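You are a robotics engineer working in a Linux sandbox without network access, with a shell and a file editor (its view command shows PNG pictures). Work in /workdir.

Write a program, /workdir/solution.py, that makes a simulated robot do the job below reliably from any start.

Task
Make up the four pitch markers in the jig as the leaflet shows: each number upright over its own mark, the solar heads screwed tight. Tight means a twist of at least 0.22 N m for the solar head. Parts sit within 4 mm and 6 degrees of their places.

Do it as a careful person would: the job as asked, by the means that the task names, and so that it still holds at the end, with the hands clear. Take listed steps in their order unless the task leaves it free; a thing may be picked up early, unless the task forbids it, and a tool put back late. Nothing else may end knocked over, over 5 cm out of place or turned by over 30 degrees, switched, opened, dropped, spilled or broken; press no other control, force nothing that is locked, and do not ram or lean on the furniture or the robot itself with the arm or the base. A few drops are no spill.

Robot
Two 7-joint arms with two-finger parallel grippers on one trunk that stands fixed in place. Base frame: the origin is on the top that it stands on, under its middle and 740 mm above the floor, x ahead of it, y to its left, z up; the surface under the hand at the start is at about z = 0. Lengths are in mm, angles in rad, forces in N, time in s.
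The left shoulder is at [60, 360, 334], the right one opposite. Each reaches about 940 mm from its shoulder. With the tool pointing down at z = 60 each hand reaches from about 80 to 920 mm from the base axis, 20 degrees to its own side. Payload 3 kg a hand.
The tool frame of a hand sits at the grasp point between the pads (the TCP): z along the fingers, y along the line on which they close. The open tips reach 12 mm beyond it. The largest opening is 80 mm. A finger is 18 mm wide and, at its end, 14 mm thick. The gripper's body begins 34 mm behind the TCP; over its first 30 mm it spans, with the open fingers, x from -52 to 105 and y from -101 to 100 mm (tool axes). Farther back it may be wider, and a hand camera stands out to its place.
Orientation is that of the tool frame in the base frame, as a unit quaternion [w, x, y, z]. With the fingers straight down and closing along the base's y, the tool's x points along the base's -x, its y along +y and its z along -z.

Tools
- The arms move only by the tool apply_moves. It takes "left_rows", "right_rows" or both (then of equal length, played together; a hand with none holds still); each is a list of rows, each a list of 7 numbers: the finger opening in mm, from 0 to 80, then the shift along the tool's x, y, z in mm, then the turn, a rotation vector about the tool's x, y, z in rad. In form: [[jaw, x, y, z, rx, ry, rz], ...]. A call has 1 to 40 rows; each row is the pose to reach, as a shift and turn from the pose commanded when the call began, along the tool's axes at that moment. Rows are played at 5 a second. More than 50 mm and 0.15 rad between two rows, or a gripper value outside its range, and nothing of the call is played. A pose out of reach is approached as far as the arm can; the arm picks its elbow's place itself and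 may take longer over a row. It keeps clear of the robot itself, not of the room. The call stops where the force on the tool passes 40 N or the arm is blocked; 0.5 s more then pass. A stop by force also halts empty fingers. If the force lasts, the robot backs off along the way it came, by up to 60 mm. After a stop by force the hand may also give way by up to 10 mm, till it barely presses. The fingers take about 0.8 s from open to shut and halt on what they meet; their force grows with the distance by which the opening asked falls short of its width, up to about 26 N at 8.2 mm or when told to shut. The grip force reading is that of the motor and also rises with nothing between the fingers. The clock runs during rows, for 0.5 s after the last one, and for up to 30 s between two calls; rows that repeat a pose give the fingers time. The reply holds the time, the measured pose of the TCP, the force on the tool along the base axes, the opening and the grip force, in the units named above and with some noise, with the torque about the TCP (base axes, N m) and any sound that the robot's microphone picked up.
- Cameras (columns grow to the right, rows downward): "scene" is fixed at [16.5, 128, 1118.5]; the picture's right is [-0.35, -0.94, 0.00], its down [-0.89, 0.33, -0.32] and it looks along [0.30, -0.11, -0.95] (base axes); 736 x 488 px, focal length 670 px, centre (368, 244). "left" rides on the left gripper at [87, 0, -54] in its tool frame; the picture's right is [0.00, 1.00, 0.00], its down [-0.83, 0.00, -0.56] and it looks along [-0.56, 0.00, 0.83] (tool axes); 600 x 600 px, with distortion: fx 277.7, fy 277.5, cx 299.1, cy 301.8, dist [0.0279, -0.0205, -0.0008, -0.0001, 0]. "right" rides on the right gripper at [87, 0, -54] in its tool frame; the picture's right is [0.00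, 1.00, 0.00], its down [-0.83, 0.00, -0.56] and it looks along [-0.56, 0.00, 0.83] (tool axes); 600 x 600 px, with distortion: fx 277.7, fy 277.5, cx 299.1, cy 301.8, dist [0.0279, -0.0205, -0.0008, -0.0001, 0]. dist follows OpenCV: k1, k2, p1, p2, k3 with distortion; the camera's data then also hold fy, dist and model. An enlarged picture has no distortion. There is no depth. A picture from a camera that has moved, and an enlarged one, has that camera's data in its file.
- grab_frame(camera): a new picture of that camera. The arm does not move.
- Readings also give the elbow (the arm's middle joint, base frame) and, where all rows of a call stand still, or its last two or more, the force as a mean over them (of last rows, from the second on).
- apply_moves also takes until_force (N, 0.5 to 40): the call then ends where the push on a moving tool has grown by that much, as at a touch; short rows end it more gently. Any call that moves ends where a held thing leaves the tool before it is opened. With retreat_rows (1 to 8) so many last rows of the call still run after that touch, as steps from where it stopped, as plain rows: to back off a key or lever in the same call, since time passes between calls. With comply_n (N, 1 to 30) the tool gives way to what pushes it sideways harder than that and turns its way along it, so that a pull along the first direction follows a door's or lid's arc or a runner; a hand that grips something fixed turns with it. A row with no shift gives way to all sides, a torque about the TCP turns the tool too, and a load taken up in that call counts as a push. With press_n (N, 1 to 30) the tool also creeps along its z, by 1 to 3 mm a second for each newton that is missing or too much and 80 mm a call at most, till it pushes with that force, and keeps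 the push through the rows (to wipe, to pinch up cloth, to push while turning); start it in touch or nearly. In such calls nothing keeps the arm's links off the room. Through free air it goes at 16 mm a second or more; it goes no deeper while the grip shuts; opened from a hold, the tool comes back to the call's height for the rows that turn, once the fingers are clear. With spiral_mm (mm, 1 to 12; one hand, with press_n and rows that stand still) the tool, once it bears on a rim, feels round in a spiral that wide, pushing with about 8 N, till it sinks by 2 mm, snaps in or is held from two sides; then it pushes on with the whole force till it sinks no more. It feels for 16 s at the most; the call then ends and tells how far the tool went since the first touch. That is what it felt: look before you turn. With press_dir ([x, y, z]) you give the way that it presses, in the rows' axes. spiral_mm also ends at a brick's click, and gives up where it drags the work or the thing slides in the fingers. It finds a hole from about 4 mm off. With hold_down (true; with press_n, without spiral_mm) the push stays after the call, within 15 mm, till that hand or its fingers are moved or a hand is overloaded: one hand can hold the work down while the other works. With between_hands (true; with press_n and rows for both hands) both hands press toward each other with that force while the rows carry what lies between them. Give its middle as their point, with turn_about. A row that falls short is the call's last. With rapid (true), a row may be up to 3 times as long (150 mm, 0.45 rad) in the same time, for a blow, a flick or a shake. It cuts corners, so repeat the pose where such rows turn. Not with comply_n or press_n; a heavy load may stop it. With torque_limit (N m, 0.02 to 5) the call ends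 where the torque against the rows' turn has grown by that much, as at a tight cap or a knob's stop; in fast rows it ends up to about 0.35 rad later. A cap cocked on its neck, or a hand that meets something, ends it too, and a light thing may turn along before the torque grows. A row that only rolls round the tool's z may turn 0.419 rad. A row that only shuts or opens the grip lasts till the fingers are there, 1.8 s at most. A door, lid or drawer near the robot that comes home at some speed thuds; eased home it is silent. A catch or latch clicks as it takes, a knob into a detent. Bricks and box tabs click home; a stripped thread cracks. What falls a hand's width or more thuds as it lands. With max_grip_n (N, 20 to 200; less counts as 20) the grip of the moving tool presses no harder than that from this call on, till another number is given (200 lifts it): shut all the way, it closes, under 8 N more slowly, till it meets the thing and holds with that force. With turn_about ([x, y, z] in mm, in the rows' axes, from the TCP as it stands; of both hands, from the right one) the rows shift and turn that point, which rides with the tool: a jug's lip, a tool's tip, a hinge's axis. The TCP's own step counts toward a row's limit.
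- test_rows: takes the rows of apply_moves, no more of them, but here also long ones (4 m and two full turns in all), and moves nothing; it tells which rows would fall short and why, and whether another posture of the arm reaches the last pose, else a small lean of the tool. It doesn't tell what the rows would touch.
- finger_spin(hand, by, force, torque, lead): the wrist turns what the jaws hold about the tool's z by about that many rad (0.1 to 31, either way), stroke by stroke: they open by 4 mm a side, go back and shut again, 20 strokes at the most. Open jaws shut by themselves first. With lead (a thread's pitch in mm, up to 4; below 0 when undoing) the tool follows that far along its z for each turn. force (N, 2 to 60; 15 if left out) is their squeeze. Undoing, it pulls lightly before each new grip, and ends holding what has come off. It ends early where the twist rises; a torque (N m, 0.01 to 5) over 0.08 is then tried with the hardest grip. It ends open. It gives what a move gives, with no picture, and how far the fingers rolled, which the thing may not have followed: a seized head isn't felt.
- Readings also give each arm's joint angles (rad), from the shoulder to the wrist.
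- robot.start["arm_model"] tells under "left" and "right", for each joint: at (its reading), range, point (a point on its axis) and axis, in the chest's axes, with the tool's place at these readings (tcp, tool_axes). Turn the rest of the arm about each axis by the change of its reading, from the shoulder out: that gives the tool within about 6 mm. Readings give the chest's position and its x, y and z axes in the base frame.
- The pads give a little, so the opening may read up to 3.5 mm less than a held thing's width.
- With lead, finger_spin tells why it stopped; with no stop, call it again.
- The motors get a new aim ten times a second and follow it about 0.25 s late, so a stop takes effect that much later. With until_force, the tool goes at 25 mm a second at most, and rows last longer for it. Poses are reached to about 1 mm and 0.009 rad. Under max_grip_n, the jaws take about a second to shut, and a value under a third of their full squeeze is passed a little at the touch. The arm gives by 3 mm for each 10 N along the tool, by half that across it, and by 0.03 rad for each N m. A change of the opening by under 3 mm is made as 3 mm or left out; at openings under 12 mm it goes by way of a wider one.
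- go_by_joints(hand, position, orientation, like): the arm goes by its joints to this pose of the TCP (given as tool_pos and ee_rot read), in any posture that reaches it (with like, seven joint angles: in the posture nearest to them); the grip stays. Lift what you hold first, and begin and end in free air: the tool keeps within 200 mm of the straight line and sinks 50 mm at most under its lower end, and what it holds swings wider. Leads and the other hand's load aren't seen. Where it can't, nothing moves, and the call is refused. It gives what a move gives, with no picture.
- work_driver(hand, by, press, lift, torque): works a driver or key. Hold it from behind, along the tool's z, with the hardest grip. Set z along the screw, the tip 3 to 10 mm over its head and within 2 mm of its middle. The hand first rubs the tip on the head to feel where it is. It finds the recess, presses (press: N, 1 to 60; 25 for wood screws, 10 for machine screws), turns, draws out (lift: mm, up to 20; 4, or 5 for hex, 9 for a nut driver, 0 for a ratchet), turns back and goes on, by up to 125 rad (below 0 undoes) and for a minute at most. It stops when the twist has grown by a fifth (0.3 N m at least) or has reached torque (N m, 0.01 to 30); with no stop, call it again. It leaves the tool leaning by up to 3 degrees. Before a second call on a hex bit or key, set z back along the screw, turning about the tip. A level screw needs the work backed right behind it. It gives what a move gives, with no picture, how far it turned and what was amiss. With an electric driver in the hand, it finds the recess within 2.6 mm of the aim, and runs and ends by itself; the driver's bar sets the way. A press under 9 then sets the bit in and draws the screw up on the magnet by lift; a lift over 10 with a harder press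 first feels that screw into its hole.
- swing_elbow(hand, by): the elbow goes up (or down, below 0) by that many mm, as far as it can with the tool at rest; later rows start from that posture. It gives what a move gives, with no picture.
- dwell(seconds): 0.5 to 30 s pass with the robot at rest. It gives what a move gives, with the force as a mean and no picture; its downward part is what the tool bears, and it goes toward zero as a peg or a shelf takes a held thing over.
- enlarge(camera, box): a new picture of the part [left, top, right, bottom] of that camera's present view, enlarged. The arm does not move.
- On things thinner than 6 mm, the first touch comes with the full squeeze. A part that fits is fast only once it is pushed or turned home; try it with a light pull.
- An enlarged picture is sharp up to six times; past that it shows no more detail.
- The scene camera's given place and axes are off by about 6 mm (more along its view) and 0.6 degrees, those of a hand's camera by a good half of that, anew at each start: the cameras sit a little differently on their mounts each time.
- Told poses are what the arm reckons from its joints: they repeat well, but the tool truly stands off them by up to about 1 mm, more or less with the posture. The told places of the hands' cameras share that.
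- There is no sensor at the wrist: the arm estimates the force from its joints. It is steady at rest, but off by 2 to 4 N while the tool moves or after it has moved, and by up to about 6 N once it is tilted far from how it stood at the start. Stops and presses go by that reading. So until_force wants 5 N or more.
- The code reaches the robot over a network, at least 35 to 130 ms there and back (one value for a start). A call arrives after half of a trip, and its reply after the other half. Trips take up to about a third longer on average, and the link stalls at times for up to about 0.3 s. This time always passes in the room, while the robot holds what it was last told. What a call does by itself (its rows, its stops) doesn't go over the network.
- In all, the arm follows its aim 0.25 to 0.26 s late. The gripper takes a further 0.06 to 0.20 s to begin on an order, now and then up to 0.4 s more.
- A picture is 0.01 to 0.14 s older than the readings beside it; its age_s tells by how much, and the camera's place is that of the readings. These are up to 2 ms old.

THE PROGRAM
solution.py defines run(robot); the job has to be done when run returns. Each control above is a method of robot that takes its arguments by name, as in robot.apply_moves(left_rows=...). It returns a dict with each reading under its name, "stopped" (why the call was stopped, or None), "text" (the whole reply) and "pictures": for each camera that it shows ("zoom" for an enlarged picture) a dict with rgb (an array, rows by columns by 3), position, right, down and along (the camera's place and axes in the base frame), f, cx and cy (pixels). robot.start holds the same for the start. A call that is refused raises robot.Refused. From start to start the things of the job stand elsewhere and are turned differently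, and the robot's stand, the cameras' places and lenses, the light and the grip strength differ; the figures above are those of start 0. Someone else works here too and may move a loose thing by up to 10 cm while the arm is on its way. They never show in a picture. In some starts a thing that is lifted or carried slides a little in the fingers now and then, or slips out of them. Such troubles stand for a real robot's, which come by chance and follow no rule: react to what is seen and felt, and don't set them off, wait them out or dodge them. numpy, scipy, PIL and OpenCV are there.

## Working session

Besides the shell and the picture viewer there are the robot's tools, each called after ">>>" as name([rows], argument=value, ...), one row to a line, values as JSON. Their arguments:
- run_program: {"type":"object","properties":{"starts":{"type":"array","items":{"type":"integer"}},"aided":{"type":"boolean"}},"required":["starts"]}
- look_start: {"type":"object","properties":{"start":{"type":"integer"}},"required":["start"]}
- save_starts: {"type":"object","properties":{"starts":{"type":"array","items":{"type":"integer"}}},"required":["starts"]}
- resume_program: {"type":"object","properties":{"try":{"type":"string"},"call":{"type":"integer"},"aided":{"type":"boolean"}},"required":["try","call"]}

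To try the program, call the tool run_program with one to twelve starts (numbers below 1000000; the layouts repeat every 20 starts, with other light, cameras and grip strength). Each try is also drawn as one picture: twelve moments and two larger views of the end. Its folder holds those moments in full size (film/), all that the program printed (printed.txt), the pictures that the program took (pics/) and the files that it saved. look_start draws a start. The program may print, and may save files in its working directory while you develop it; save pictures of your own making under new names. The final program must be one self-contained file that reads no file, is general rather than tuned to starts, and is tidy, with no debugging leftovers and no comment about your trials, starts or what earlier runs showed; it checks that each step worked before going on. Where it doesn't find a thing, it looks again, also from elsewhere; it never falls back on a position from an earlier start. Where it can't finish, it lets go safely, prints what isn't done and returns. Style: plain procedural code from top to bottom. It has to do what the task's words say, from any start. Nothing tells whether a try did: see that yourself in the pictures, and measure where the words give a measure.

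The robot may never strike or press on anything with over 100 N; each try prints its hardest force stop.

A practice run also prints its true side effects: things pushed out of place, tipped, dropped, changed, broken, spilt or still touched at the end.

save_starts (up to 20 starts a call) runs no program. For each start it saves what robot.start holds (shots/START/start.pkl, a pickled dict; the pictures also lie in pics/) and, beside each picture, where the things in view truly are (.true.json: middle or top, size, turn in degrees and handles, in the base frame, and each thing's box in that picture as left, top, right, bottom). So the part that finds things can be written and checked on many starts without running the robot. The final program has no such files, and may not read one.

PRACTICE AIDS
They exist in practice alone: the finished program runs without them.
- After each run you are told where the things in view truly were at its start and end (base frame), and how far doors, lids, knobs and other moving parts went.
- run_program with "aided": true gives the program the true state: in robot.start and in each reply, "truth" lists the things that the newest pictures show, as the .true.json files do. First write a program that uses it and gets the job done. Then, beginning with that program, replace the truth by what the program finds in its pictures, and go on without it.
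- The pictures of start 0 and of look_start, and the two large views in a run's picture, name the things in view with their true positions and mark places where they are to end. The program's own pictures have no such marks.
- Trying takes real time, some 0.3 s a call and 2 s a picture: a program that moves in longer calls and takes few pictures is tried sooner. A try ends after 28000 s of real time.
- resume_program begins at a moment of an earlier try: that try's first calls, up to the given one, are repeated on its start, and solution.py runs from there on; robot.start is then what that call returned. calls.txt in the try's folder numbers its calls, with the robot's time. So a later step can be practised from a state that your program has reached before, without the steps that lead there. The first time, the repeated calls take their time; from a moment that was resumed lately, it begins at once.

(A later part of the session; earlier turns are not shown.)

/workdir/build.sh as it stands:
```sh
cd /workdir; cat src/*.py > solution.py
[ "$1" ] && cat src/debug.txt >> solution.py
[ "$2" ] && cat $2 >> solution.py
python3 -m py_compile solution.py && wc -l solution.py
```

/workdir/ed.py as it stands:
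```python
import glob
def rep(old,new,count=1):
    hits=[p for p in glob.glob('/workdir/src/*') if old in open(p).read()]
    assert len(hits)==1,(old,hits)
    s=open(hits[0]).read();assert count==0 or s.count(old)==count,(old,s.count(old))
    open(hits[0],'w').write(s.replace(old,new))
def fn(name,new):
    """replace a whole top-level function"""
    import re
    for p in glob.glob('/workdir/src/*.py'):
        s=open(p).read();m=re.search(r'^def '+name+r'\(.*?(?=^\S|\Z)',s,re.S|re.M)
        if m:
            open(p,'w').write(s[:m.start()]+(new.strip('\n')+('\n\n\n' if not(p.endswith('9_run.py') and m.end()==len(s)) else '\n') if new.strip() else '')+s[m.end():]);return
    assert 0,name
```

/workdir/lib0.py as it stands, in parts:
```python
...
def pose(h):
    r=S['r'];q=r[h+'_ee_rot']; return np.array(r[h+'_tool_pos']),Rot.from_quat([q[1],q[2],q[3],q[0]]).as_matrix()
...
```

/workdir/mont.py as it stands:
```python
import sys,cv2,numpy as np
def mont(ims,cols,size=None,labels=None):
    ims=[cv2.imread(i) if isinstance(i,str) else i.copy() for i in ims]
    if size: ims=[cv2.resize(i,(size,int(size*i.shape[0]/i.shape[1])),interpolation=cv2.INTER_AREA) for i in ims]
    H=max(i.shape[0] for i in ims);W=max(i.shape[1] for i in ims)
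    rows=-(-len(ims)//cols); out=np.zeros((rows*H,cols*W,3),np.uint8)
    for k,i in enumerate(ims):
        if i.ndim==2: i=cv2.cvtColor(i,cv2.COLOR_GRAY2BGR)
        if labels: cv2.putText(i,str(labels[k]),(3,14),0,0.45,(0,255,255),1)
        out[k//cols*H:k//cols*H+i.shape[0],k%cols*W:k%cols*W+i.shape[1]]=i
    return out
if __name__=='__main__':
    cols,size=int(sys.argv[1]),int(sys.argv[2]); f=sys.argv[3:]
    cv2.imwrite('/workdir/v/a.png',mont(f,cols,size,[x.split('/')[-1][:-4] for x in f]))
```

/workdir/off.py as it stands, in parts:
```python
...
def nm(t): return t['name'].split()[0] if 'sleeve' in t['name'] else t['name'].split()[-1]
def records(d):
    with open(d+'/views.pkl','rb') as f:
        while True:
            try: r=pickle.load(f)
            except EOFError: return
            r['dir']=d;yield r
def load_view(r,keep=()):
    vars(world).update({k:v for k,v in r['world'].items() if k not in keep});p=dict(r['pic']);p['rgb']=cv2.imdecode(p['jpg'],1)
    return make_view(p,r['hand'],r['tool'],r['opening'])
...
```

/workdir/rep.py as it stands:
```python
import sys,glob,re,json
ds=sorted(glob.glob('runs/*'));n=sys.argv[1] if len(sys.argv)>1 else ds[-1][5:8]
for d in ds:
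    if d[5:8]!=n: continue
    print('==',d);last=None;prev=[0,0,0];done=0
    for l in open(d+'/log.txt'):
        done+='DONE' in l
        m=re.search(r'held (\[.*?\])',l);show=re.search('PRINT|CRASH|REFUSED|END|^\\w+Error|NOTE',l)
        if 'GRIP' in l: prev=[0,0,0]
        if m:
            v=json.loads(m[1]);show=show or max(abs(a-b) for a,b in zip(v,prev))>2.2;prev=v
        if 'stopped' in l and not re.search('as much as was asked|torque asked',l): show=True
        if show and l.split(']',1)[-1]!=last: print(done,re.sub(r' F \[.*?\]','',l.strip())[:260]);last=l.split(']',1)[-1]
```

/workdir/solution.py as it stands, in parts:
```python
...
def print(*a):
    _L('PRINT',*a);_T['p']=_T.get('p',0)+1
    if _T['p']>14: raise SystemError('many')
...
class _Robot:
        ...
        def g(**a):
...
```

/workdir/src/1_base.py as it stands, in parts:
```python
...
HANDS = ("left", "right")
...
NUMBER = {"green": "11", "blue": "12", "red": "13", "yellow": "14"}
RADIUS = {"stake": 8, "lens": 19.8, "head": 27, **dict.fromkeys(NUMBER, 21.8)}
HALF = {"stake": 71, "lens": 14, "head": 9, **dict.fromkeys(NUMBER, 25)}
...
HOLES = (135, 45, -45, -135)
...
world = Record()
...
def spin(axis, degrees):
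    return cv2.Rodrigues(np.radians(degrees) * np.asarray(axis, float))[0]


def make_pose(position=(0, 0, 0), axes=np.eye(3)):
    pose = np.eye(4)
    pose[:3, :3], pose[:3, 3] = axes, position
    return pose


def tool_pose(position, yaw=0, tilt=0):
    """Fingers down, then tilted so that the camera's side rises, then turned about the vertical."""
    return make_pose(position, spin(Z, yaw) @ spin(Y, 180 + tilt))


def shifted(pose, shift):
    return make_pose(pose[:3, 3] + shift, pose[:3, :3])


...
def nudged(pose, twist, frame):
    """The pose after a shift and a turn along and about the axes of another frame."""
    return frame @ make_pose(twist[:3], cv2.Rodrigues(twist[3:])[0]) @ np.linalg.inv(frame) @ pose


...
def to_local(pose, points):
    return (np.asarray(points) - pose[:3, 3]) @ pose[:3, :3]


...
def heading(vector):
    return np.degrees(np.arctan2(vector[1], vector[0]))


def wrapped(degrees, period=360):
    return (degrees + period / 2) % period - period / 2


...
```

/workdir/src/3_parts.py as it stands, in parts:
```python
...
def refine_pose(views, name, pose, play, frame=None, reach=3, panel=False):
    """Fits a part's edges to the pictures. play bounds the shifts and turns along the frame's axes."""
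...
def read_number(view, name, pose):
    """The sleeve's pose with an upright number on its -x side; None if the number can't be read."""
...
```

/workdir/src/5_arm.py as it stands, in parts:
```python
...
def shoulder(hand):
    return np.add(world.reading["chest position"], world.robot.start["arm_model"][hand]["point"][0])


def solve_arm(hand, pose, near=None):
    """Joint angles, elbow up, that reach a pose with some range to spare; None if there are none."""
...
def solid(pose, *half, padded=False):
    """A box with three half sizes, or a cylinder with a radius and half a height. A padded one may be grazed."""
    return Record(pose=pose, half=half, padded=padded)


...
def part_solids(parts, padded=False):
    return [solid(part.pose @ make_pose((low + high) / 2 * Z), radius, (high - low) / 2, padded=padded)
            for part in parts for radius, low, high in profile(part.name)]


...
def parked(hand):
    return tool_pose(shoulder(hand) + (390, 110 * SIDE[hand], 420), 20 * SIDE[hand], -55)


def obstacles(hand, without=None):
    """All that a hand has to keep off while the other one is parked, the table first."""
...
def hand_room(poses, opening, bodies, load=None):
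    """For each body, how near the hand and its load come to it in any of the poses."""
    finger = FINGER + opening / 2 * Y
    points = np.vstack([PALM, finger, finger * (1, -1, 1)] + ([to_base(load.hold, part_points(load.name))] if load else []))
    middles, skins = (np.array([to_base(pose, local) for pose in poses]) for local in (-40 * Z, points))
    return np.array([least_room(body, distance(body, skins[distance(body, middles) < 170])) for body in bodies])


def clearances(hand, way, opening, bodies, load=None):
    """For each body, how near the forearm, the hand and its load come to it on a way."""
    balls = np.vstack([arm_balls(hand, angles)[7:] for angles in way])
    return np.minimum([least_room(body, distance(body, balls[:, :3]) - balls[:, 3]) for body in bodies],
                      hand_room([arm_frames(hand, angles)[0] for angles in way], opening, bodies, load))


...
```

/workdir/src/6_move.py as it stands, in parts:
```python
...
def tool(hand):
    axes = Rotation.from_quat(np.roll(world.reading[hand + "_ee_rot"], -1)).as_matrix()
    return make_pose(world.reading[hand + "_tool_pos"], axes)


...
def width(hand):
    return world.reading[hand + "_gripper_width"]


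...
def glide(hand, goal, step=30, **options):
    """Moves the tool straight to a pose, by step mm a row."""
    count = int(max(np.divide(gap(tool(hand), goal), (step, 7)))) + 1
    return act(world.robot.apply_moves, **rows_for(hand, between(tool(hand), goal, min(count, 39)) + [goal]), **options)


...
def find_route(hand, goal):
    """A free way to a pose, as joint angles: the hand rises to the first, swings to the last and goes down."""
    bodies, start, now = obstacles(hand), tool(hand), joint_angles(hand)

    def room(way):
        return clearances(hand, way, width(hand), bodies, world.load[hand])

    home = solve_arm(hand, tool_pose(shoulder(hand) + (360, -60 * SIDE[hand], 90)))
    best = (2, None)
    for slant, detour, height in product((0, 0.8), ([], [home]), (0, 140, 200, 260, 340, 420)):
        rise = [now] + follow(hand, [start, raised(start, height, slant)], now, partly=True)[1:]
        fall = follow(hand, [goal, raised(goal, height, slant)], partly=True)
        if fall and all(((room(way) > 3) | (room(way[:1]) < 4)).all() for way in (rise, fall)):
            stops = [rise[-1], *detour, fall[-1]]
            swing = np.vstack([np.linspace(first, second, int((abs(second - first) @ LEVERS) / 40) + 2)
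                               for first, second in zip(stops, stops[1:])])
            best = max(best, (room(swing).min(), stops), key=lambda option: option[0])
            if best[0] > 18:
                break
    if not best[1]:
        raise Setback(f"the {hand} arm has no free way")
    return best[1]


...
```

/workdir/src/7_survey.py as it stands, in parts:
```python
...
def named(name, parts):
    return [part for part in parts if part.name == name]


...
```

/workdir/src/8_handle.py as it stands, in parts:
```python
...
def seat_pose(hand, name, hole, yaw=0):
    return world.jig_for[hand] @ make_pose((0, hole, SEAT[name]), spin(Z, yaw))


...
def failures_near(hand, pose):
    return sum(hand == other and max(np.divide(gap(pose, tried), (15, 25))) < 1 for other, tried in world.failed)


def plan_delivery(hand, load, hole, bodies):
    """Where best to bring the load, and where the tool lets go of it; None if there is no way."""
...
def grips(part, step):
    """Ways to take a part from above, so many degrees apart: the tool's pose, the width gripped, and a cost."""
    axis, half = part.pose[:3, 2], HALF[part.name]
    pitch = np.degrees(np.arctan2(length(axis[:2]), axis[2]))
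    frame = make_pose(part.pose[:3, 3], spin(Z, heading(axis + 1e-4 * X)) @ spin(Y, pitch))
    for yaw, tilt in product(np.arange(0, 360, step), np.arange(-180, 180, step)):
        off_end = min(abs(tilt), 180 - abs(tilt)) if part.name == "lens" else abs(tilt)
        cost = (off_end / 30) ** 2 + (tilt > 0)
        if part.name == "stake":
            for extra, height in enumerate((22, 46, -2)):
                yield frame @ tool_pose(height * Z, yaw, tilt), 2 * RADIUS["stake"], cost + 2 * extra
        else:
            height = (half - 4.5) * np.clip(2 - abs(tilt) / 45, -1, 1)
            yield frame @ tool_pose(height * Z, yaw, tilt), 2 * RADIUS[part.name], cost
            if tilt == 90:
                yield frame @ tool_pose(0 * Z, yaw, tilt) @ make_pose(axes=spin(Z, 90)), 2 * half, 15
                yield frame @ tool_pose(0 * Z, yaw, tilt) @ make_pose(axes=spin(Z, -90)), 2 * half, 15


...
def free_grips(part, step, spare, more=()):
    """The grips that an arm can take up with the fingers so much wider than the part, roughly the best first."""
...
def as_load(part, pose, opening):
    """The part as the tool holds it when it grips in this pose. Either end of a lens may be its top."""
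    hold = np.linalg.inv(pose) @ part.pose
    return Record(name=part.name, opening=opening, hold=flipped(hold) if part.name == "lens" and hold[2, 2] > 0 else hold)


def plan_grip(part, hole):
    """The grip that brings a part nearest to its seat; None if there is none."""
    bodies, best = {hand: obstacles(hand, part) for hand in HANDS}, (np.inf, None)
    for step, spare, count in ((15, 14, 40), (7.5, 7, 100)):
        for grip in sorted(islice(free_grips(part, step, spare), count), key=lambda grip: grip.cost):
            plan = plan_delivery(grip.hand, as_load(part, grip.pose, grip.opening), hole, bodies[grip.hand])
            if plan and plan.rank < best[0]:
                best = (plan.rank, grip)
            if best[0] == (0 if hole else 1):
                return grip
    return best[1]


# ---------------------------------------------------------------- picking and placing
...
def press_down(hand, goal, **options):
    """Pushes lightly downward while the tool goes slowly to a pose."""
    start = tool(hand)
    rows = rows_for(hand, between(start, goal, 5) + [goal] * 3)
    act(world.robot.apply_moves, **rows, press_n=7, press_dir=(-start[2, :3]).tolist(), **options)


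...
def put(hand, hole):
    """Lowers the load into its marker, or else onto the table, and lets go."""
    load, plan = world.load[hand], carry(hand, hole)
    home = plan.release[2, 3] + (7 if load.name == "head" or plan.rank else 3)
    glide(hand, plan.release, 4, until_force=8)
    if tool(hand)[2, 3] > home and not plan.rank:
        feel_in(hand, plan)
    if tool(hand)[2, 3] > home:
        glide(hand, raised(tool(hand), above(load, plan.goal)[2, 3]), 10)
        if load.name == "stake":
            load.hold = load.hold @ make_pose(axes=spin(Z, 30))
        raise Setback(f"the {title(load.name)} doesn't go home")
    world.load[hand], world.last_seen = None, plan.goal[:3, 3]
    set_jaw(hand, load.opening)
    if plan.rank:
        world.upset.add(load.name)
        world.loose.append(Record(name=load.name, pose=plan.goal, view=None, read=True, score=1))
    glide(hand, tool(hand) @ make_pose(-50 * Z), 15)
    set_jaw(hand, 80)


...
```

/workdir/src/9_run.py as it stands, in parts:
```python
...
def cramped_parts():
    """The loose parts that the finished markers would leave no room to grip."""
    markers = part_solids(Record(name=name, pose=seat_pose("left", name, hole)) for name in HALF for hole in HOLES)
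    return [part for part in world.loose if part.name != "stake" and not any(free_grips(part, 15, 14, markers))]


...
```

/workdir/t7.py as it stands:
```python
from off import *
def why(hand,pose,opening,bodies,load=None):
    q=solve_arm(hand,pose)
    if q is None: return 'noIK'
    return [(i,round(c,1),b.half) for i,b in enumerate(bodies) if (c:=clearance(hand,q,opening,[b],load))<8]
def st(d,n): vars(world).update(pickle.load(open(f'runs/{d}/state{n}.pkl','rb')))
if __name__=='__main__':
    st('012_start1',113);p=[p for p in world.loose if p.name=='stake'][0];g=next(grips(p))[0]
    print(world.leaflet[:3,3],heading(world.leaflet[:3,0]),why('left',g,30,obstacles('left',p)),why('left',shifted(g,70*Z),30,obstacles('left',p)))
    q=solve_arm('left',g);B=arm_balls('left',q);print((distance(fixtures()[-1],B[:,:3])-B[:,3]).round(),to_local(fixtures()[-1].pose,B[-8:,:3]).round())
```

```bash
cd /workdir && cat > e8.py <<'E'
from ed import *
fn('feel_in','''
def twist_in(hand, plan):
    """Twists a stake whose point is in the hole till its square drops in; tells whether it did."""
    start, bodies = tool(hand), obstacles(hand)
    for turn in (0, 5, 10, 15, 0, -5, -10, -15):
        goal = nudged(start, np.radians([0, 0, 0, 0, 0, turn]), plan.goal)
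        goal[2, 3] = tool(hand)[2, 3]
        if hand_room([goal], width(hand), bodies).min() > 1:
            press_down(hand, goal)
        if (tool(hand) - start)[2, 3] < -7:
            return True
    return False


def feel_in(hand, plan):
    """Helps on a load that has touched short of its seat."""
    load = world.load[hand]
    if load.name != "stake" or (tool(hand) - plan.release)[2, 3] > 44:
        press_down(hand, tool(hand), spiral_mm=6)
    if load.name == "stake" and not twist_in(hand, plan):
        load.hold = load.hold @ make_pose(axes=spin(Z, 30))  # its square lies further round than the twist went
    else:
        glide(hand, shifted(tool(hand), min((plan.release - tool(hand))[2, 3], 0) * Z), 4, until_force=15)
''')
rep('''        if load.name == "stake":
            load.hold = load.hold @ make_pose(axes=spin(Z, 30))
''','')
rep('''2 * RADIUS["stake"], cost + 2 * extra''','''2 * RADIUS["stake"], cost + 2 * extra + 5 * (off_end != 45)''')
rep('''    home = solve_arm(hand, tool_pose(shoulder(hand)''','''    hard = [solid(body.pose, *body.half) for body in bodies]
    home = solve_arm(hand, tool_pose(shoulder(hand)''')
rep('''    def room(way):
        return clearances(hand, way, width(hand), bodies, world.load[hand])''','''    def room(way, among=bodies):
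        return clearances(hand, way, width(hand), among, world.load[hand])''')
rep("(room(swing).min(), stops)","(room(swing, hard).min(), stops)")
fn('plan_grip','''
def plan_grip(part, hole):
    """The grip that brings a part nearest to its seat; None if there is none."""
    bodies, options = {hand: obstacles(hand, part) for hand in HANDS}, []
    for step, spare, count in ((15, 14, 40), (7.5, 7, 100)):
        for grip in sorted(islice(free_grips(part, step, spare), count), key=lambda grip: grip.cost):
            plan = plan_delivery(grip.hand, as_load(part, grip.pose, grip.opening), hole, bodies[grip.hand])
            if plan and plan.rank == (0 if hole else 1) and not failures_near(grip.hand, grip.pose):
                return grip
            if plan:
                options.append((grip.cost + 12 * plan.rank + 14 - spare, grip))
    return min(options, key=lambda option: option[0], default=(0, None))[1]
''')
rep('''part_solids(Record(name=name, pose=seat_pose("left", name, hole)) for name in HALF for hole in HOLES)''','''[solid(world.jig @ make_pose((0, hole, 50)), RADIUS["head"] + 8, 55) for hole in HOLES]''')
E
python3 e8.py; cat > t17.py <<'E'
from off import *
from t7 import st
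st('019_start7',51)
print([(p.name,p.pose[:2,3].round()) for p in cramped_parts()])
for h in HANDS:
    B=[solid(b.pose,*b.half) for b in obstacles(h)]
    for r in (270,300,350): 
        q=solve_arm(h,tool_pose(shoulder(h)*(1,1,0)+(r,0,100)));print(r,q is not None and clearances(h,[q],80,B).min())
    print(clearances(h,[solve_arm(h,parked(h))],80,B).min())
for p in named('stake',world.loose): g=plan_grip(p,135);print(g.hand,g.pose[2,0].round(2),to_local(p.pose,g.pose[:3,3]).round(),g.opening,round(g.cost,1))
E
python3 t17.py; ./build.sh debug
```

```text
[]
270 False
300 False
350 24.191076049332295
40.0
270 False
300 False
350 24.240980680095547
40.0
left 0.5 [-2.  0. 23.] 30 16.5
left 0.5 [-2.  0. 23.] 30 16.1
left 0.5 [-2.  0. 23.] 30 16.4
left 0.71 [-2.  0. 23.] 30 12.6
1475 solution.py
```

>>> run_program(starts=[27,20], aided=true)

```text
start 27: the program ran to its end; ended at 1224 s after 472 calls; force stops 0; side effects: none; picture: runs/024_start27/film.png
truly, at the start (base frame, mm): marker stake middle [404.0, 290.0, 28.0], turned -102.0 degrees; green number sleeve middle [71.0, 170.0, 25.0], turned 42.0 degrees; marker lens middle [166.0, -250.0, 14.0], turned -160.0 degrees; marker stake middle [394.0, 241.0, 28.0], turned -102.0 degrees; blue number sleeve middle [175.0, 172.0, 25.0], turned 175.0 degrees; marker lens middle [249.0, -371.0, 14.0], turned -64.0 degrees; marker stake middle [384.0, 192.0, 28.0], turned -102.0 degrees; red number sleeve middle [101.0, 53.0, 25.0], turned -111.0 degrees; marker lens middle [412.0, -65.0, 14.0], turned 158.0 degrees; marker stake middle [374.0, 143.0, 28.0], turned -102.0 degrees; yellow number sleeve middle [424.0, 9.0, 25.0], turned -62.0 degrees; marker lens middle [365.0, -532.0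, 14.0], turned -177.0 degrees; solar head middle [36.0, -209.0, 9.0], turned 65.0 degrees; solar head middle [330.0, -362.0, 9.0], turned -174.0 degrees; solar head middle [437.0, -306.0, 9.0], turned -4.0 degrees; solar head middle [416.0, -146.0, 9.0], turned -155.0 degrees
truly, at the end (base frame, mm): green number sleeve middle [274.0, 65.0, 80.0], turned 30.0 degrees; marker lens middle [274.0, -26.0, 119.0], turned -83.0 degrees; blue number sleeve middle [274.0, -25.0, 80.0], turned 152.0 degrees; marker lens middle [274.0, -115.0, 119.0], turned -69.0 degrees; red number sleeve middle [274.0, -115.0, 80.0], turned 149.0 degrees; marker lens middle [274.0, 66.0, 119.0], turned 174.0 degrees; yellow number sleeve middle [275.0, -205.0, 80.0], turned -87.0 degrees; marker lens middle [274.0, -205.0, 119.0], turned -22.0 degrees; solar head middle [274.0, -25.0, 142.0], turned -29.0 degrees; solar head middle [274.0, -205.0, 142.0], turned -127.0 degrees; solar head middle [274.0, -115.0, 142.0], turned 37.0 degrees; solar head middle [274.0, 65.0, 142.0], turned -159.0 degrees

start 20: the program ran to its end; ended at 1147 s after 448 calls; force stops 0; side effects: none; picture: runs/024_start20/film.png
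truly, at the start (base frame, mm): marker stake middle [377.0, 381.0, 28.0], turned -53.0 degrees; green number sleeve middle [532.0, 0.0, 25.0], turned 60.0 degrees; marker lens middle [323.0, -391.0, 14.0], turned -91.0 degrees; marker stake middle [407.0, 341.0, 28.0], turned -53.0 degrees; blue number sleeve middle [293.0, -103.0, 25.0], turned -79.0 degrees; marker lens middle [468.0, -73.0, 14.0], turned 126.0 degrees; marker stake middle [437.0, 301.0, 28.0], turned -53.0 degrees; red number sleeve middle [322.0, -519.0, 25.0], turned 80.0 degrees; marker lens middle [229.0, -315.0, 14.0], turned -81.0 degrees; marker stake middle [468.0, 261.0, 28.0], turned -53.0 degrees; yellow number sleeve middle [155.0, 221.0, 25.0], turned -131.0 degrees; marker lens middle [573.0, -239.0, 14.0], turned 72.0 degrees; solar head middle [276.0, -199.0, 9.0], turned 90.0 degrees; solar head middle [452.0, -211.0, 9.0], turned -128.0 degrees; solar head middle [428.0, -326.0, 9.0], turned 99.0 degrees; solar head middle [514.0, -392.0, 9.0], turned 24.0 degrees
truly, at the end (base frame, mm): marker stake middle [374.0, -155.0, 73.0], turned -4.0 degrees; green number sleeve middle [374.0, 114.0, 80.0], turned 155.0 degrees; marker lens middle [374.0, -155.0, 119.0], turned -75.0 degrees; blue number sleeve middle [374.0, 24.0, 80.0], turned -88.0 degrees; red number sleeve middle [374.0, -65.0, 80.0], turned 36.0 degrees; marker lens middle [375.0, -65.0, 119.0], turned -40.0 degrees; yellow number sleeve middle [374.0, -155.0, 80.0], turned 152.0 degrees; solar head middle [374.0, 115.0, 142.0], turned -162.0 degrees; solar head middle [374.0, 25.0, 142.0], turned 178.0 degrees; solar head middle [374.0, -65.0, 142.0], turned 103.0 degrees; solar head middle [374.0, -155.0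, 142.0], turned 41.0 degrees
```

```bash
cd /workdir && python3 rep.py | cut -c1-200; d=$(ls -d runs/*start20 | tail -1); grep -E "DONE" $d/log.txt | tail -5; grep -A32 "STEP head 135" $d/log.txt | tail -19 | cut -c1-230
```

```text
== runs/024_start20
6 [189 373s] REFUSED go_by_joints pick/approach/travel/go_to it found no way there; nothing moved
6 [189 373s] PRINT a move was refused: it found no way there; nothing moved
16 [448 1146s] END 143.25
== runs/024_start27
7 [237 465s] PRINT the sleeve 14 sits the wrong way round
7 [240 471s] PRINT the sleeve 14 doesn't show where it was
7 [242 477s] PRINT the sleeve 14 sits the wrong way round
7 [245 484s] PRINT the sleeve 14 doesn't show where it was
16 [472 1224s] END 199.39
[327 626s] DONE lens -135 ([1.2, -0.1, 0.1], -71.0, 0) [4.0, 7.0, 8.0, 5.0]
[358 759s] DONE head 135 ([0.4, -0.1, -0.1], -162.0, 0) [5.0, 7.0, 8.0, 5.0]
[389 892s] DONE head 45 ([0.3, -0.1, -0.0], 178.0, 0) [5.0, 2.0, 8.0, 5.0]
[416 1011s] DONE head -45 ([0.3, -0.1, 0.0], 103.0, 0) [5.0, 2.0, 6.0, 5.0]
[447 1144s] DONE head -135 ([0.2, -0.1, 0.1], 41.0, 0) [5.0, 2.0, 6.0, 2.0]
[340 651s]   go_by put/carry/travel/go_to l [372.7, 115.2, 199.8] F [-0.9, -1.3, -1.3] w 52.7 held [0.0, -0.5, -0.3] tilt 0/0 yaw -150 
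[341 654s]   apply put/carry/travel/go_to/arrive/glide l [372.9, 114.8, 169.5] F [-0.8, 0.7, 2.1] w 52.7 held [0.2, -0.1, -0.6] tilt 0/0 yaw -150 
[344 657s]   apply put/glide l [373.8, 114.6, 149.7] F [-0.1, 0.4, 1.6] w 52.7 held [0.1, -0.9, -0.4] tilt 0/0 yaw -150 {'stopped': 'stopped in row 7 (left hand): the force on the tool changed by as much as was asked; the c', 'sto
[345 659s]   apply put/set_jaw l [373.7, 114.6, 149.7] F [-0.3, -0.3, 1.1] w 67.9  
[346 660s]   apply put/glide l [373.7, 113.9, 199.7] F [-1.7, -0.1, -0.1] w 67.9  
[347 662s]   apply put/set_jaw l [373.7, 113.9, 199.6] F [-1.8, -0.1, -0.1] w 79.7  
[350 664s]   go_by tighten/travel/go_to l [373.6, 114.8, 201.3] F [-0.5, 0.3, 1.0] w 79.7  
[351 667s]   apply tighten/arrive/glide l [373.2, 115.3, 149.9] F [-0.6, -1.5, 2.7] w 65.9  
[352 670s]   apply tighten/settle/arrive/glide l [373.3, 115.3, 149.9] F [-1.2, -1.8, 2.6] w 65.9  
[353 671s]   finge tighten l [374.1, 115.0, 145.9] F [-0.6, 0.5, 2.0] w 67.3  {'fingers rolled': 19.199, 'strokes': 7}
[354 734s]   finge tighten l [374.2, 114.2, 145.8] F [-2.2, 0.0, 0.0] w 68.0  {'stopped': 'the twist at the wrist rose to the torque asked for', 'fingers rolled': 0.297, 'strokes': 2}
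[355 754s]   apply tighten/glide l [373.3, 115.3, 200.9] F [-1.1, -0.9, 0.1] w 65.0  
[356 756s]   apply tighten/set_jaw l [373.3, 115.3, 200.9] F [-1.1, -0.8, 0.2] w 79.9  
[358 759s] DONE head 135 ([0.4, -0.1, -0.1], -162.0, 0) [5.0, 7.0, 8.0, 5.0]
[358 759s] STEP head 45
[358 759s] GRIP head [452.01, -210.34, 9.0] [0.0, -0.0, 1.0] ('left', 0, 0.0, 68, 6.2) 3.07
[359 759s]   go_by pick/approach/travel/go_to l [437.4, -56.8, 201.4] F [-1.3, 1.5, 1.5] w 79.9  
[360 764s]   go_by pick/approach/travel/go_to l [451.6, -210.0, 140.2] F [-1.4, 1.8, 0.8] w 79.9  
[361 766s]   apply pick/approach/travel/go_to/arrive/glide l [451.8, -210.4, 83.3] F [-1.3, 0.8, 0.7] w 79.9  
```

View /workdir/runs/024_start20/film.png

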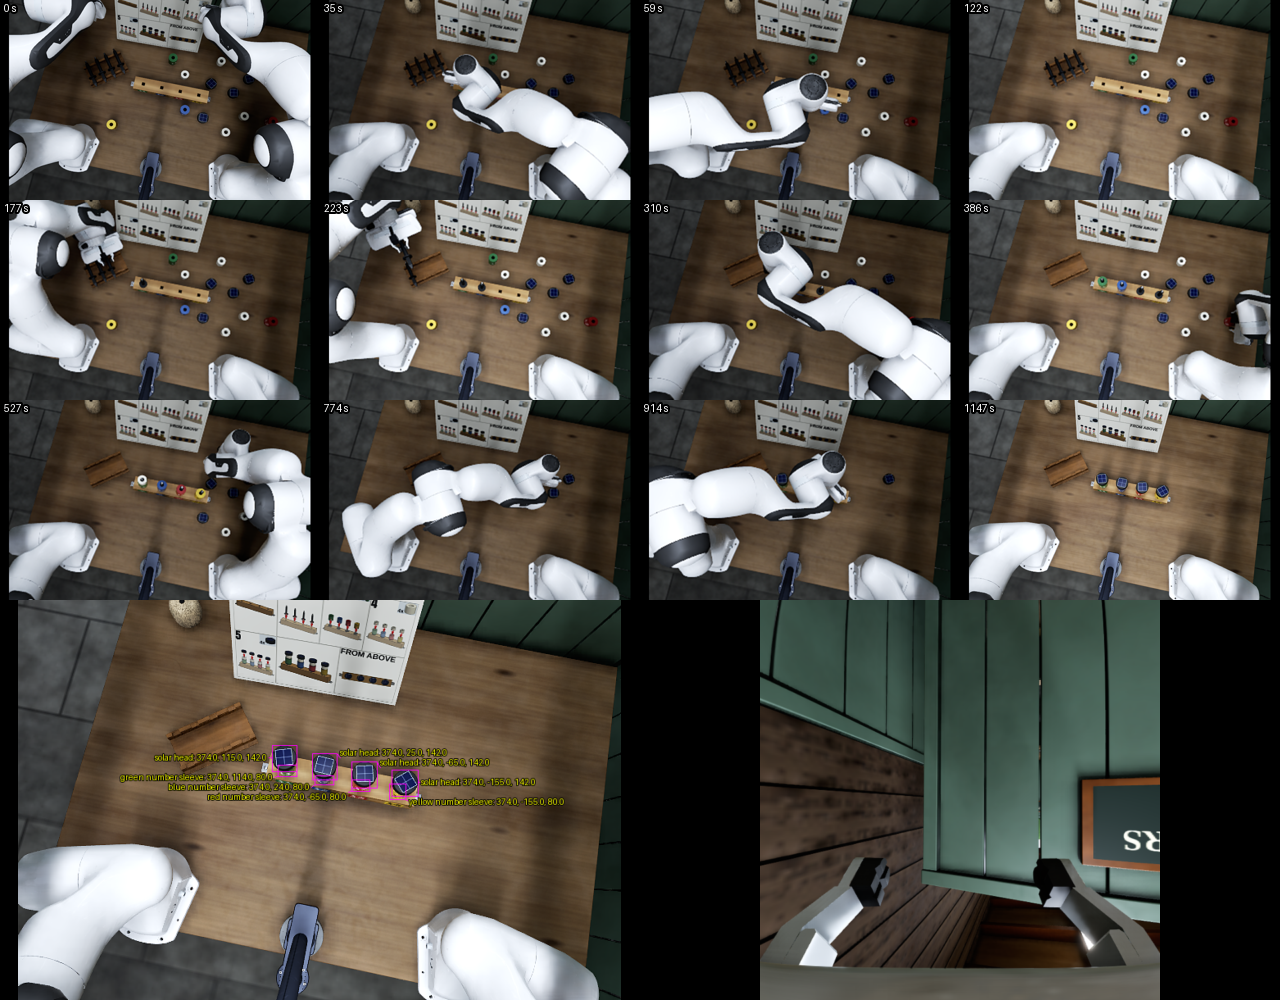

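```bash
cd /workdir && export OMP_NUM_THREADS=1 && cat > t18.py <<'E'
from off import *
for d in ['019_start7','023_start27','024_start27','024_start20']:
    for r in records('runs/'+d):
        if r['step'] and r['step'][0] in NUMBER and ('check_hold' in r['who'] or 'seen_in_seat' in r['who']):
            v=load_view(r);n=r['step'][0];t=[t for t in r['truth'] if nm(t)==n][0];T=r['tool']
            if 'check_hold' in r['who']: p=T@world.load[r['hand']].hold;ps=[p,refine_pose([v],n,p,(3,3,3,0,0,0),T)];print('\n',d,n,round(T[2,0],1),'hover',round(wrapped(heading(-p[:3,0])-t['yaw']+90,120)),end=' ')
            else: p=seat_pose(r['hand'],*r['step']);ps=[refine_pose([v],n,p,(.5,.5,5,0,0,0)),refine_pose([v],n,p,(3,3,3,0,0,0))]
            print([None if (q:=read_number(v,n,p)) is None else round(wrapped(heading(-q[:3,0])-t['yaw']+90,120)) for p in ps],wrapped(t['yaw']+90,120),end=' | ')
E
python3 t18.py
```

```text
 019_start7 green -0.5 hover 0 [-2, 0] 3.0 | [-1, -1] 6.0 | 
 019_start7 blue -0.0 hover 1 [-2, 0] 2.0 | [1, 1] 5.0 | 
 019_start7 red -0.5 hover 0 [1, 0] 3.0 | [0, 0] 2.0 | 
 019_start7 yellow -0.0 hover 0 [-1, 0] 3.0 | [0, 0] 5.0 | 
 023_start27 green -0.5 hover -1 [-1, -1] 4.0 | [0, 0] 3.0 | 
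 023_start27 blue -0.0 hover 1 [-1, 0] 2.0 | [1, 1] 0.0 | 
 023_start27 red -0.5 hover 0 [-2, 0] 3.0 | [-1, -1] 5.0 | 
 023_start27 yellow -0.0 hover 0 [0, 1] 3.0 | [0, 0] 3.0 | 
 024_start27 green -0.5 hover -1 [-1, -1] 4.0 | [-1, -1] 4.0 | 
 024_start27 blue 0.0 hover 1 [-1, 0] 2.0 | [1, 2] 4.0 | 
 024_start27 red -0.5 hover 0 [-1, 0] 3.0 | [-1, -1] 4.0 | 
 024_start27 yellow -0.0 hover -1 [-2, 0] 4.0 | [-1, 0] 8.0 | [0, 1] 8.0 | [-1, -1] 8.0 | 
 024_start20 green -0.0 hover -1 [-1, 0] 4.0 | [0, 0] 4.0 | 
 024_start20 blue 0.0 hover 1 [-1, 0] 2.0 | [0, 0] 7.0 | 
 024_start20 red -0.3 hover -1 [-5, -3] 4.0 | [-1, -1] 8.0 | 
 024_start20 yellow -0.3 hover 0 [-2, 1] 3.0 | [1, 2] 5.0 | 
```

```bash
cd /workdir; cat build.sh; wc -l src/*; cat src/1_base.py src/2_pictures.py
```

```text
cd /workdir; cat src/*.py > solution.py
[ "$1" ] && cat src/debug.txt >> solution.py
[ "$2" ] && cat $2 >> solution.py
python3 -m py_compile solution.py && wc -l solution.py
  104 src/1_base.py
  128 src/2_pictures.py
  285 src/3_parts.py
   92 src/4_room.py
  173 src/5_arm.py
  133 src/6_move.py
  117 src/7_survey.py
  307 src/8_handle.py
   68 src/9_run.py
   68 src/debug.txt
 1475 total
"""Makes up four pitch markers in their jig: stakes, number sleeves, lenses, solar heads.

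Lengths are in mm. A pose is a 4 x 4 matrix in the base frame. A part's z axis is its axis of
symmetry and points up once the part is in its marker.
"""
from itertools import islice, permutations, product
from types import SimpleNamespace as Record

import cv2
import numpy as np
from scipy.ndimage import gaussian_filter1d
from scipy.optimize import least_squares
from scipy.spatial.transform import Rotation

HANDS = ("left", "right")
SIDE = {"left": 1, "right": -1}
OTHER = {"left": "right", "right": "left"}
X, Y, Z = np.eye(3)

NUMBER = {"green": "11", "blue": "12", "red": "13", "yellow": "14"}
RADIUS = {"stake": 8, "lens": 19.8, "head": 27, **dict.fromkeys(NUMBER, 21.8)}
HALF = {"stake": 71, "lens": 14, "head": 9, **dict.fromkeys(NUMBER, 25)}
SEAT = {"stake": 23, "lens": 69, "head": 92, **dict.fromkeys(NUMBER, 30)}  # middle over the jig's top
STAKE = ((2, -71, -64), (7, -64, -23), (19, -23, -18), (8, -18, 60), (4, 60, 71))  # radius, from, to
BORE = 8.7
PANEL = 18.5
STROKES = {  # each digit as one line, from its middle
    "1": ((-5, 5.7), (0.7, 9), (0.7, -9), (-5.2, -9), (6.2, -9)),
    "2": ((-5.3, 5.5), (-3.5, 8.2), (0, 9.2), (3.5, 8.2), (5, 5), (4, 1.5), (-3, -4.5), (-5.7, -9), (5.8, -9)),
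    "3": ((-5.3, 6), (-3, 8.6), (0, 9.2), (3.5, 8.3), (5, 5), (3.5, 1.5), (-0.5, 0.2), (4, -1.2), (5.4, -4.7),
          (3.7, -8.3), (0, -9.3), (-3.5, -8.5), (-5.7, -5.7)),
    "4": ((3.6, -9), (3.6, 9), (2, 9), (-6.6, -4.6), (7, -4.6))}
HOLES = (135, 45, -45, -135)
JIG_TOP = 50
SLEEVE_LEAD = 3  # degrees that tightening the head turns the sleeve back, through the stake's play in its hole
CRADLE_HEIGHT = 28
LEAN = Rotation.from_euler("y", 27, degrees=True).as_matrix()  # of the leaflet
LEVERS = np.array([700, 700, 500, 600, 300, 300, 130])  # mm that the hand moves for each rad of a joint

world = Record()


class Setback(Exception):
    """A step that didn't work and may be tried again."""


def title(name):
    return f"sleeve {NUMBER[name]}" if name in NUMBER else name


# ---------------------------------------------------------------- geometry

def spin(axis, degrees):
    return cv2.Rodrigues(np.radians(degrees) * np.asarray(axis, float))[0]


def make_pose(position=(0, 0, 0), axes=np.eye(3)):
    pose = np.eye(4)
    pose[:3, :3], pose[:3, 3] = axes, position
    return pose


def tool_pose(position, yaw=0, tilt=0):
    """Fingers down, then tilted so that the camera's side rises, then turned about the vertical."""
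    return make_pose(position, spin(Z, yaw) @ spin(Y, 180 + tilt))


def shifted(pose, shift):
    return make_pose(pose[:3, 3] + shift, pose[:3, :3])


def flipped(pose):
    return pose @ make_pose(axes=spin(X, 180))


def nudged(pose, twist, frame):
    """The pose after a shift and a turn along and about the axes of another frame."""
    return frame @ make_pose(twist[:3], cv2.Rodrigues(twist[3:])[0]) @ np.linalg.inv(frame) @ pose


def to_base(pose, points):
    return np.asarray(points) @ pose[:3, :3].T + pose[:3, 3]


def to_local(pose, points):
    return (np.asarray(points) - pose[:3, 3]) @ pose[:3, :3]


def length(vectors):
    return np.linalg.norm(vectors, axis=-1)


def heading(vector):
    return np.degrees(np.arctan2(vector[1], vector[0]))


def wrapped(degrees, period=360):
    return (degrees + period / 2) % period - period / 2


def corners(*ranges):
    return np.array(list(product(*ranges)), float)


# ---------------------------------------------------------------- pictures

def make_view(picture, hand, tool, opening):
    """A picture with its camera's calibrated pose, and a mask of what the gripper leaves free."""
    axes = Rotation.from_matrix(np.transpose([picture[k] for k in ("right", "down", "along")]))
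    told = make_pose(picture["position"], axes.as_matrix())
    rgb = cv2.GaussianBlur(np.asarray(picture["rgb"], np.float32), (0, 0), 0.8)
    view = Record(hand=hand, rgb=rgb, log=np.log(rgb + 12), told=told,
                  pose=nudged(told, world.mount[hand], told),
                  focal=np.array([picture["f"], picture.get("fy", picture["f"])]),
                  middle=np.array([picture["cx"], picture["cy"]]),
                  dist=picture.get("dist", np.zeros(5)), free=np.ones(rgb.shape[:2], np.float32))
    boxes = [corners((-20, 20), (-100, 100), (-50, -32))]
    for side in (-1, 1):
        pad = corners((-10, 10), side * (opening / 2 + np.array([-1, 15])), (-9, 13))
        root = corners((-12, 12), side * (opening / 2 + np.array([7, 28])), (-38, -22))
        boxes.append(np.vstack([pad, root]))
    for box in boxes:
        rays = to_local(view.pose, to_base(tool, box))
        pixels = rays[:, :2] / rays[:, 2:] * view.focal + view.middle
        cv2.fillConvexPoly(view.free, cv2.convexHull(pixels.astype(np.int32)), 0)
    return view


def project(view, points, pose=None):
    """Pixels of points in the base frame; far outside the picture for those behind the camera."""
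    rays = to_local(view.pose if pose is None else pose, points)
    depth = np.maximum(rays[..., 2], 1)
    x, y = rays[..., 0] / depth, rays[..., 1] / depth
    k1, k2, p1, p2, k3 = view.dist
    r = np.minimum(x * x + y * y, 2.6)
    gain = 1 + r * (k1 + r * (k2 + r * k3)) + np.clip(2 * (p1 * y + p2 * x), -0.05, 0.05)
    return np.stack([x * gain + p2 * r, y * gain + p1 * r], -1) * view.focal + view.middle


def sample(image, pixels):
    """The image's values at a two-dimensional array of pixels; zero outside it."""
    return cv2.remap(image, np.clip(pixels, -99, 9999).astype(np.float32), None, cv2.INTER_LINEAR)


def pixels_per_mm(view, point):
    return view.focal[0] / max(to_local(view.pose, point)[2], 30)


def table_grid(height):
    """Points 2 mm apart on a level plane over the whole table, indexed by x, then y."""
    x, y = np.meshgrid(np.arange(-100, 860, 2.0), np.arange(-900, 900, 2.0), indexing="ij")
    return np.stack([x, y, np.full_like(x, height)], -1)


def ramp(values, zero, one):
    return np.clip((values - zero) / (one - zero), 0, 1).astype(np.float32)


def match_turned(image, step, size, angles, pattern):
    """Best response, and its angle, of a plan view to a pattern turned by each of the angles.

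    pattern(along, across) gives two masks: where the image should be high, and where low.
    """
    span = np.arange(-(size // step), size // step + 1) * step
    offsets = corners(span, span, (0,)).reshape(len(span), len(span), 3)
    responses = []
    for angle in angles:
        high, low = pattern(*(offsets @ spin(Z, angle)).transpose(2, 0, 1)[:2])
        responses.append(cv2.filter2D(image, -1, high / high.sum() - low / low.sum()))
    return np.max(responses, 0), np.array(angles)[np.argmax(responses, 0)]


def peaks(response, least, apart, count):
    found = np.argwhere((response >= cv2.dilate(response, np.ones((apart, apart)))) & (response > least))
    return sorted(map(tuple, found), key=lambda index: -response[index])[:count]


def colour_cast(view):
    """The log colour of a grey thing in this camera, judged from the wooden table."""
    red, blue = view.log[..., 0] - view.log[..., 1], view.log[..., 2] - view.log[..., 1]
    wood = (red > 0.08) & (red < 0.6) & (blue < -0.1) & (blue > -0.8) & (view.free > 0)
    return np.array([np.median(red[wood]) - 0.34, 0, np.median(blue[wood]) + 0.28], np.float32)


def likeness(view):
    """For each name of a part, and for paper, how well each pixel's colour suits it, from 0 to 1."""
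    if not hasattr(view, "likeness"):
        log = view.log - world.cast[view.hand]
        red, blue = log[..., 0] - log[..., 1], log[..., 2] - log[..., 1]
        hue, strength = np.degrees(np.arctan2(blue, red)), np.hypot(red, blue)

        def tinted(middle, width, least):
            return ramp(abs(wrapped(hue - middle)), width + 8, width) * ramp(strength, least, least + 0.12)

        wood = tinted(-42, 14, 0.2) * view.free
        level = log[..., 1]
        usual = (level * wood).sum() / (wood.sum() + 1)
        size = (int(view.focal[0] / 5),) * 2
        over_wood = level - (cv2.blur(level * wood, size) + 0.01 * usual) / (cv2.blur(wood, size) + 0.01)
        grey = ramp(strength, 0.38, 0.24)
        dull = np.maximum(grey, ramp(view.rgb.max(2), 16, 8))
        view.likeness = {
            "green": tinted(-122, 32, 0.15), "blue": tinted(122, 20, 0.15), "red": tinted(0, 17, 0.3),
            "yellow": tinted(-78, 14, 0.2), "lens": grey * ramp(over_wood, -0.6, -0.1),
            "stake": dull * ramp(over_wood, 0.9, 0.4), "head": np.maximum(dull, tinted(105, 30, 0.1)),
            "panel": tinted(105, 25, 0.2), "wood": wood, "grey": grey, "paper": grey * ramp(level - usual, -0.4, 0)}
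    return view.likeness


def edge_normals(view, points, along, inward):
    """Pixels of edge points, their unit normals toward the inner side, and their lengths in pixels."""
    pixels = project(view, points)
    step = project(view, points + along) - pixels
    normals = step[:, ::-1] * (-1, 1) / (length(step)[:, None] + 1e-9)
    normals *= np.sign(((project(view, points + inward) - pixels) * normals).sum(1))[:, None]
    return pixels, normals, length(step)


def find_edges(view, pixels, normals, reach, rising):
    """Offsets along the normals to the clearest edges, and a trust in each.

    Where rising is set, only an edge that is brighter on the inner side counts.
    """
    offsets = np.arange(-reach - 2, reach + 2.01, 0.25)
    lines = pixels[:, None] + offsets[:, None] * normals[:, None]
    slope = 4 * gaussian_filter1d(np.sqrt(sample(view.rgb, lines) + 12), 3, axis=1, order=1)
    slope = np.where(np.reshape(rising, (-1, 1)), slope.sum(2) / 1.7, length(slope))
    best = (slope * (1 - 0.6 * (offsets / (reach + 2)) ** 2)).argmax(1)
    trust = ramp(slope[np.arange(len(best)), best], 0.08, 0.4) * (sample(view.free, lines).min(1) > 0.99)
    return offsets[best], trust
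```

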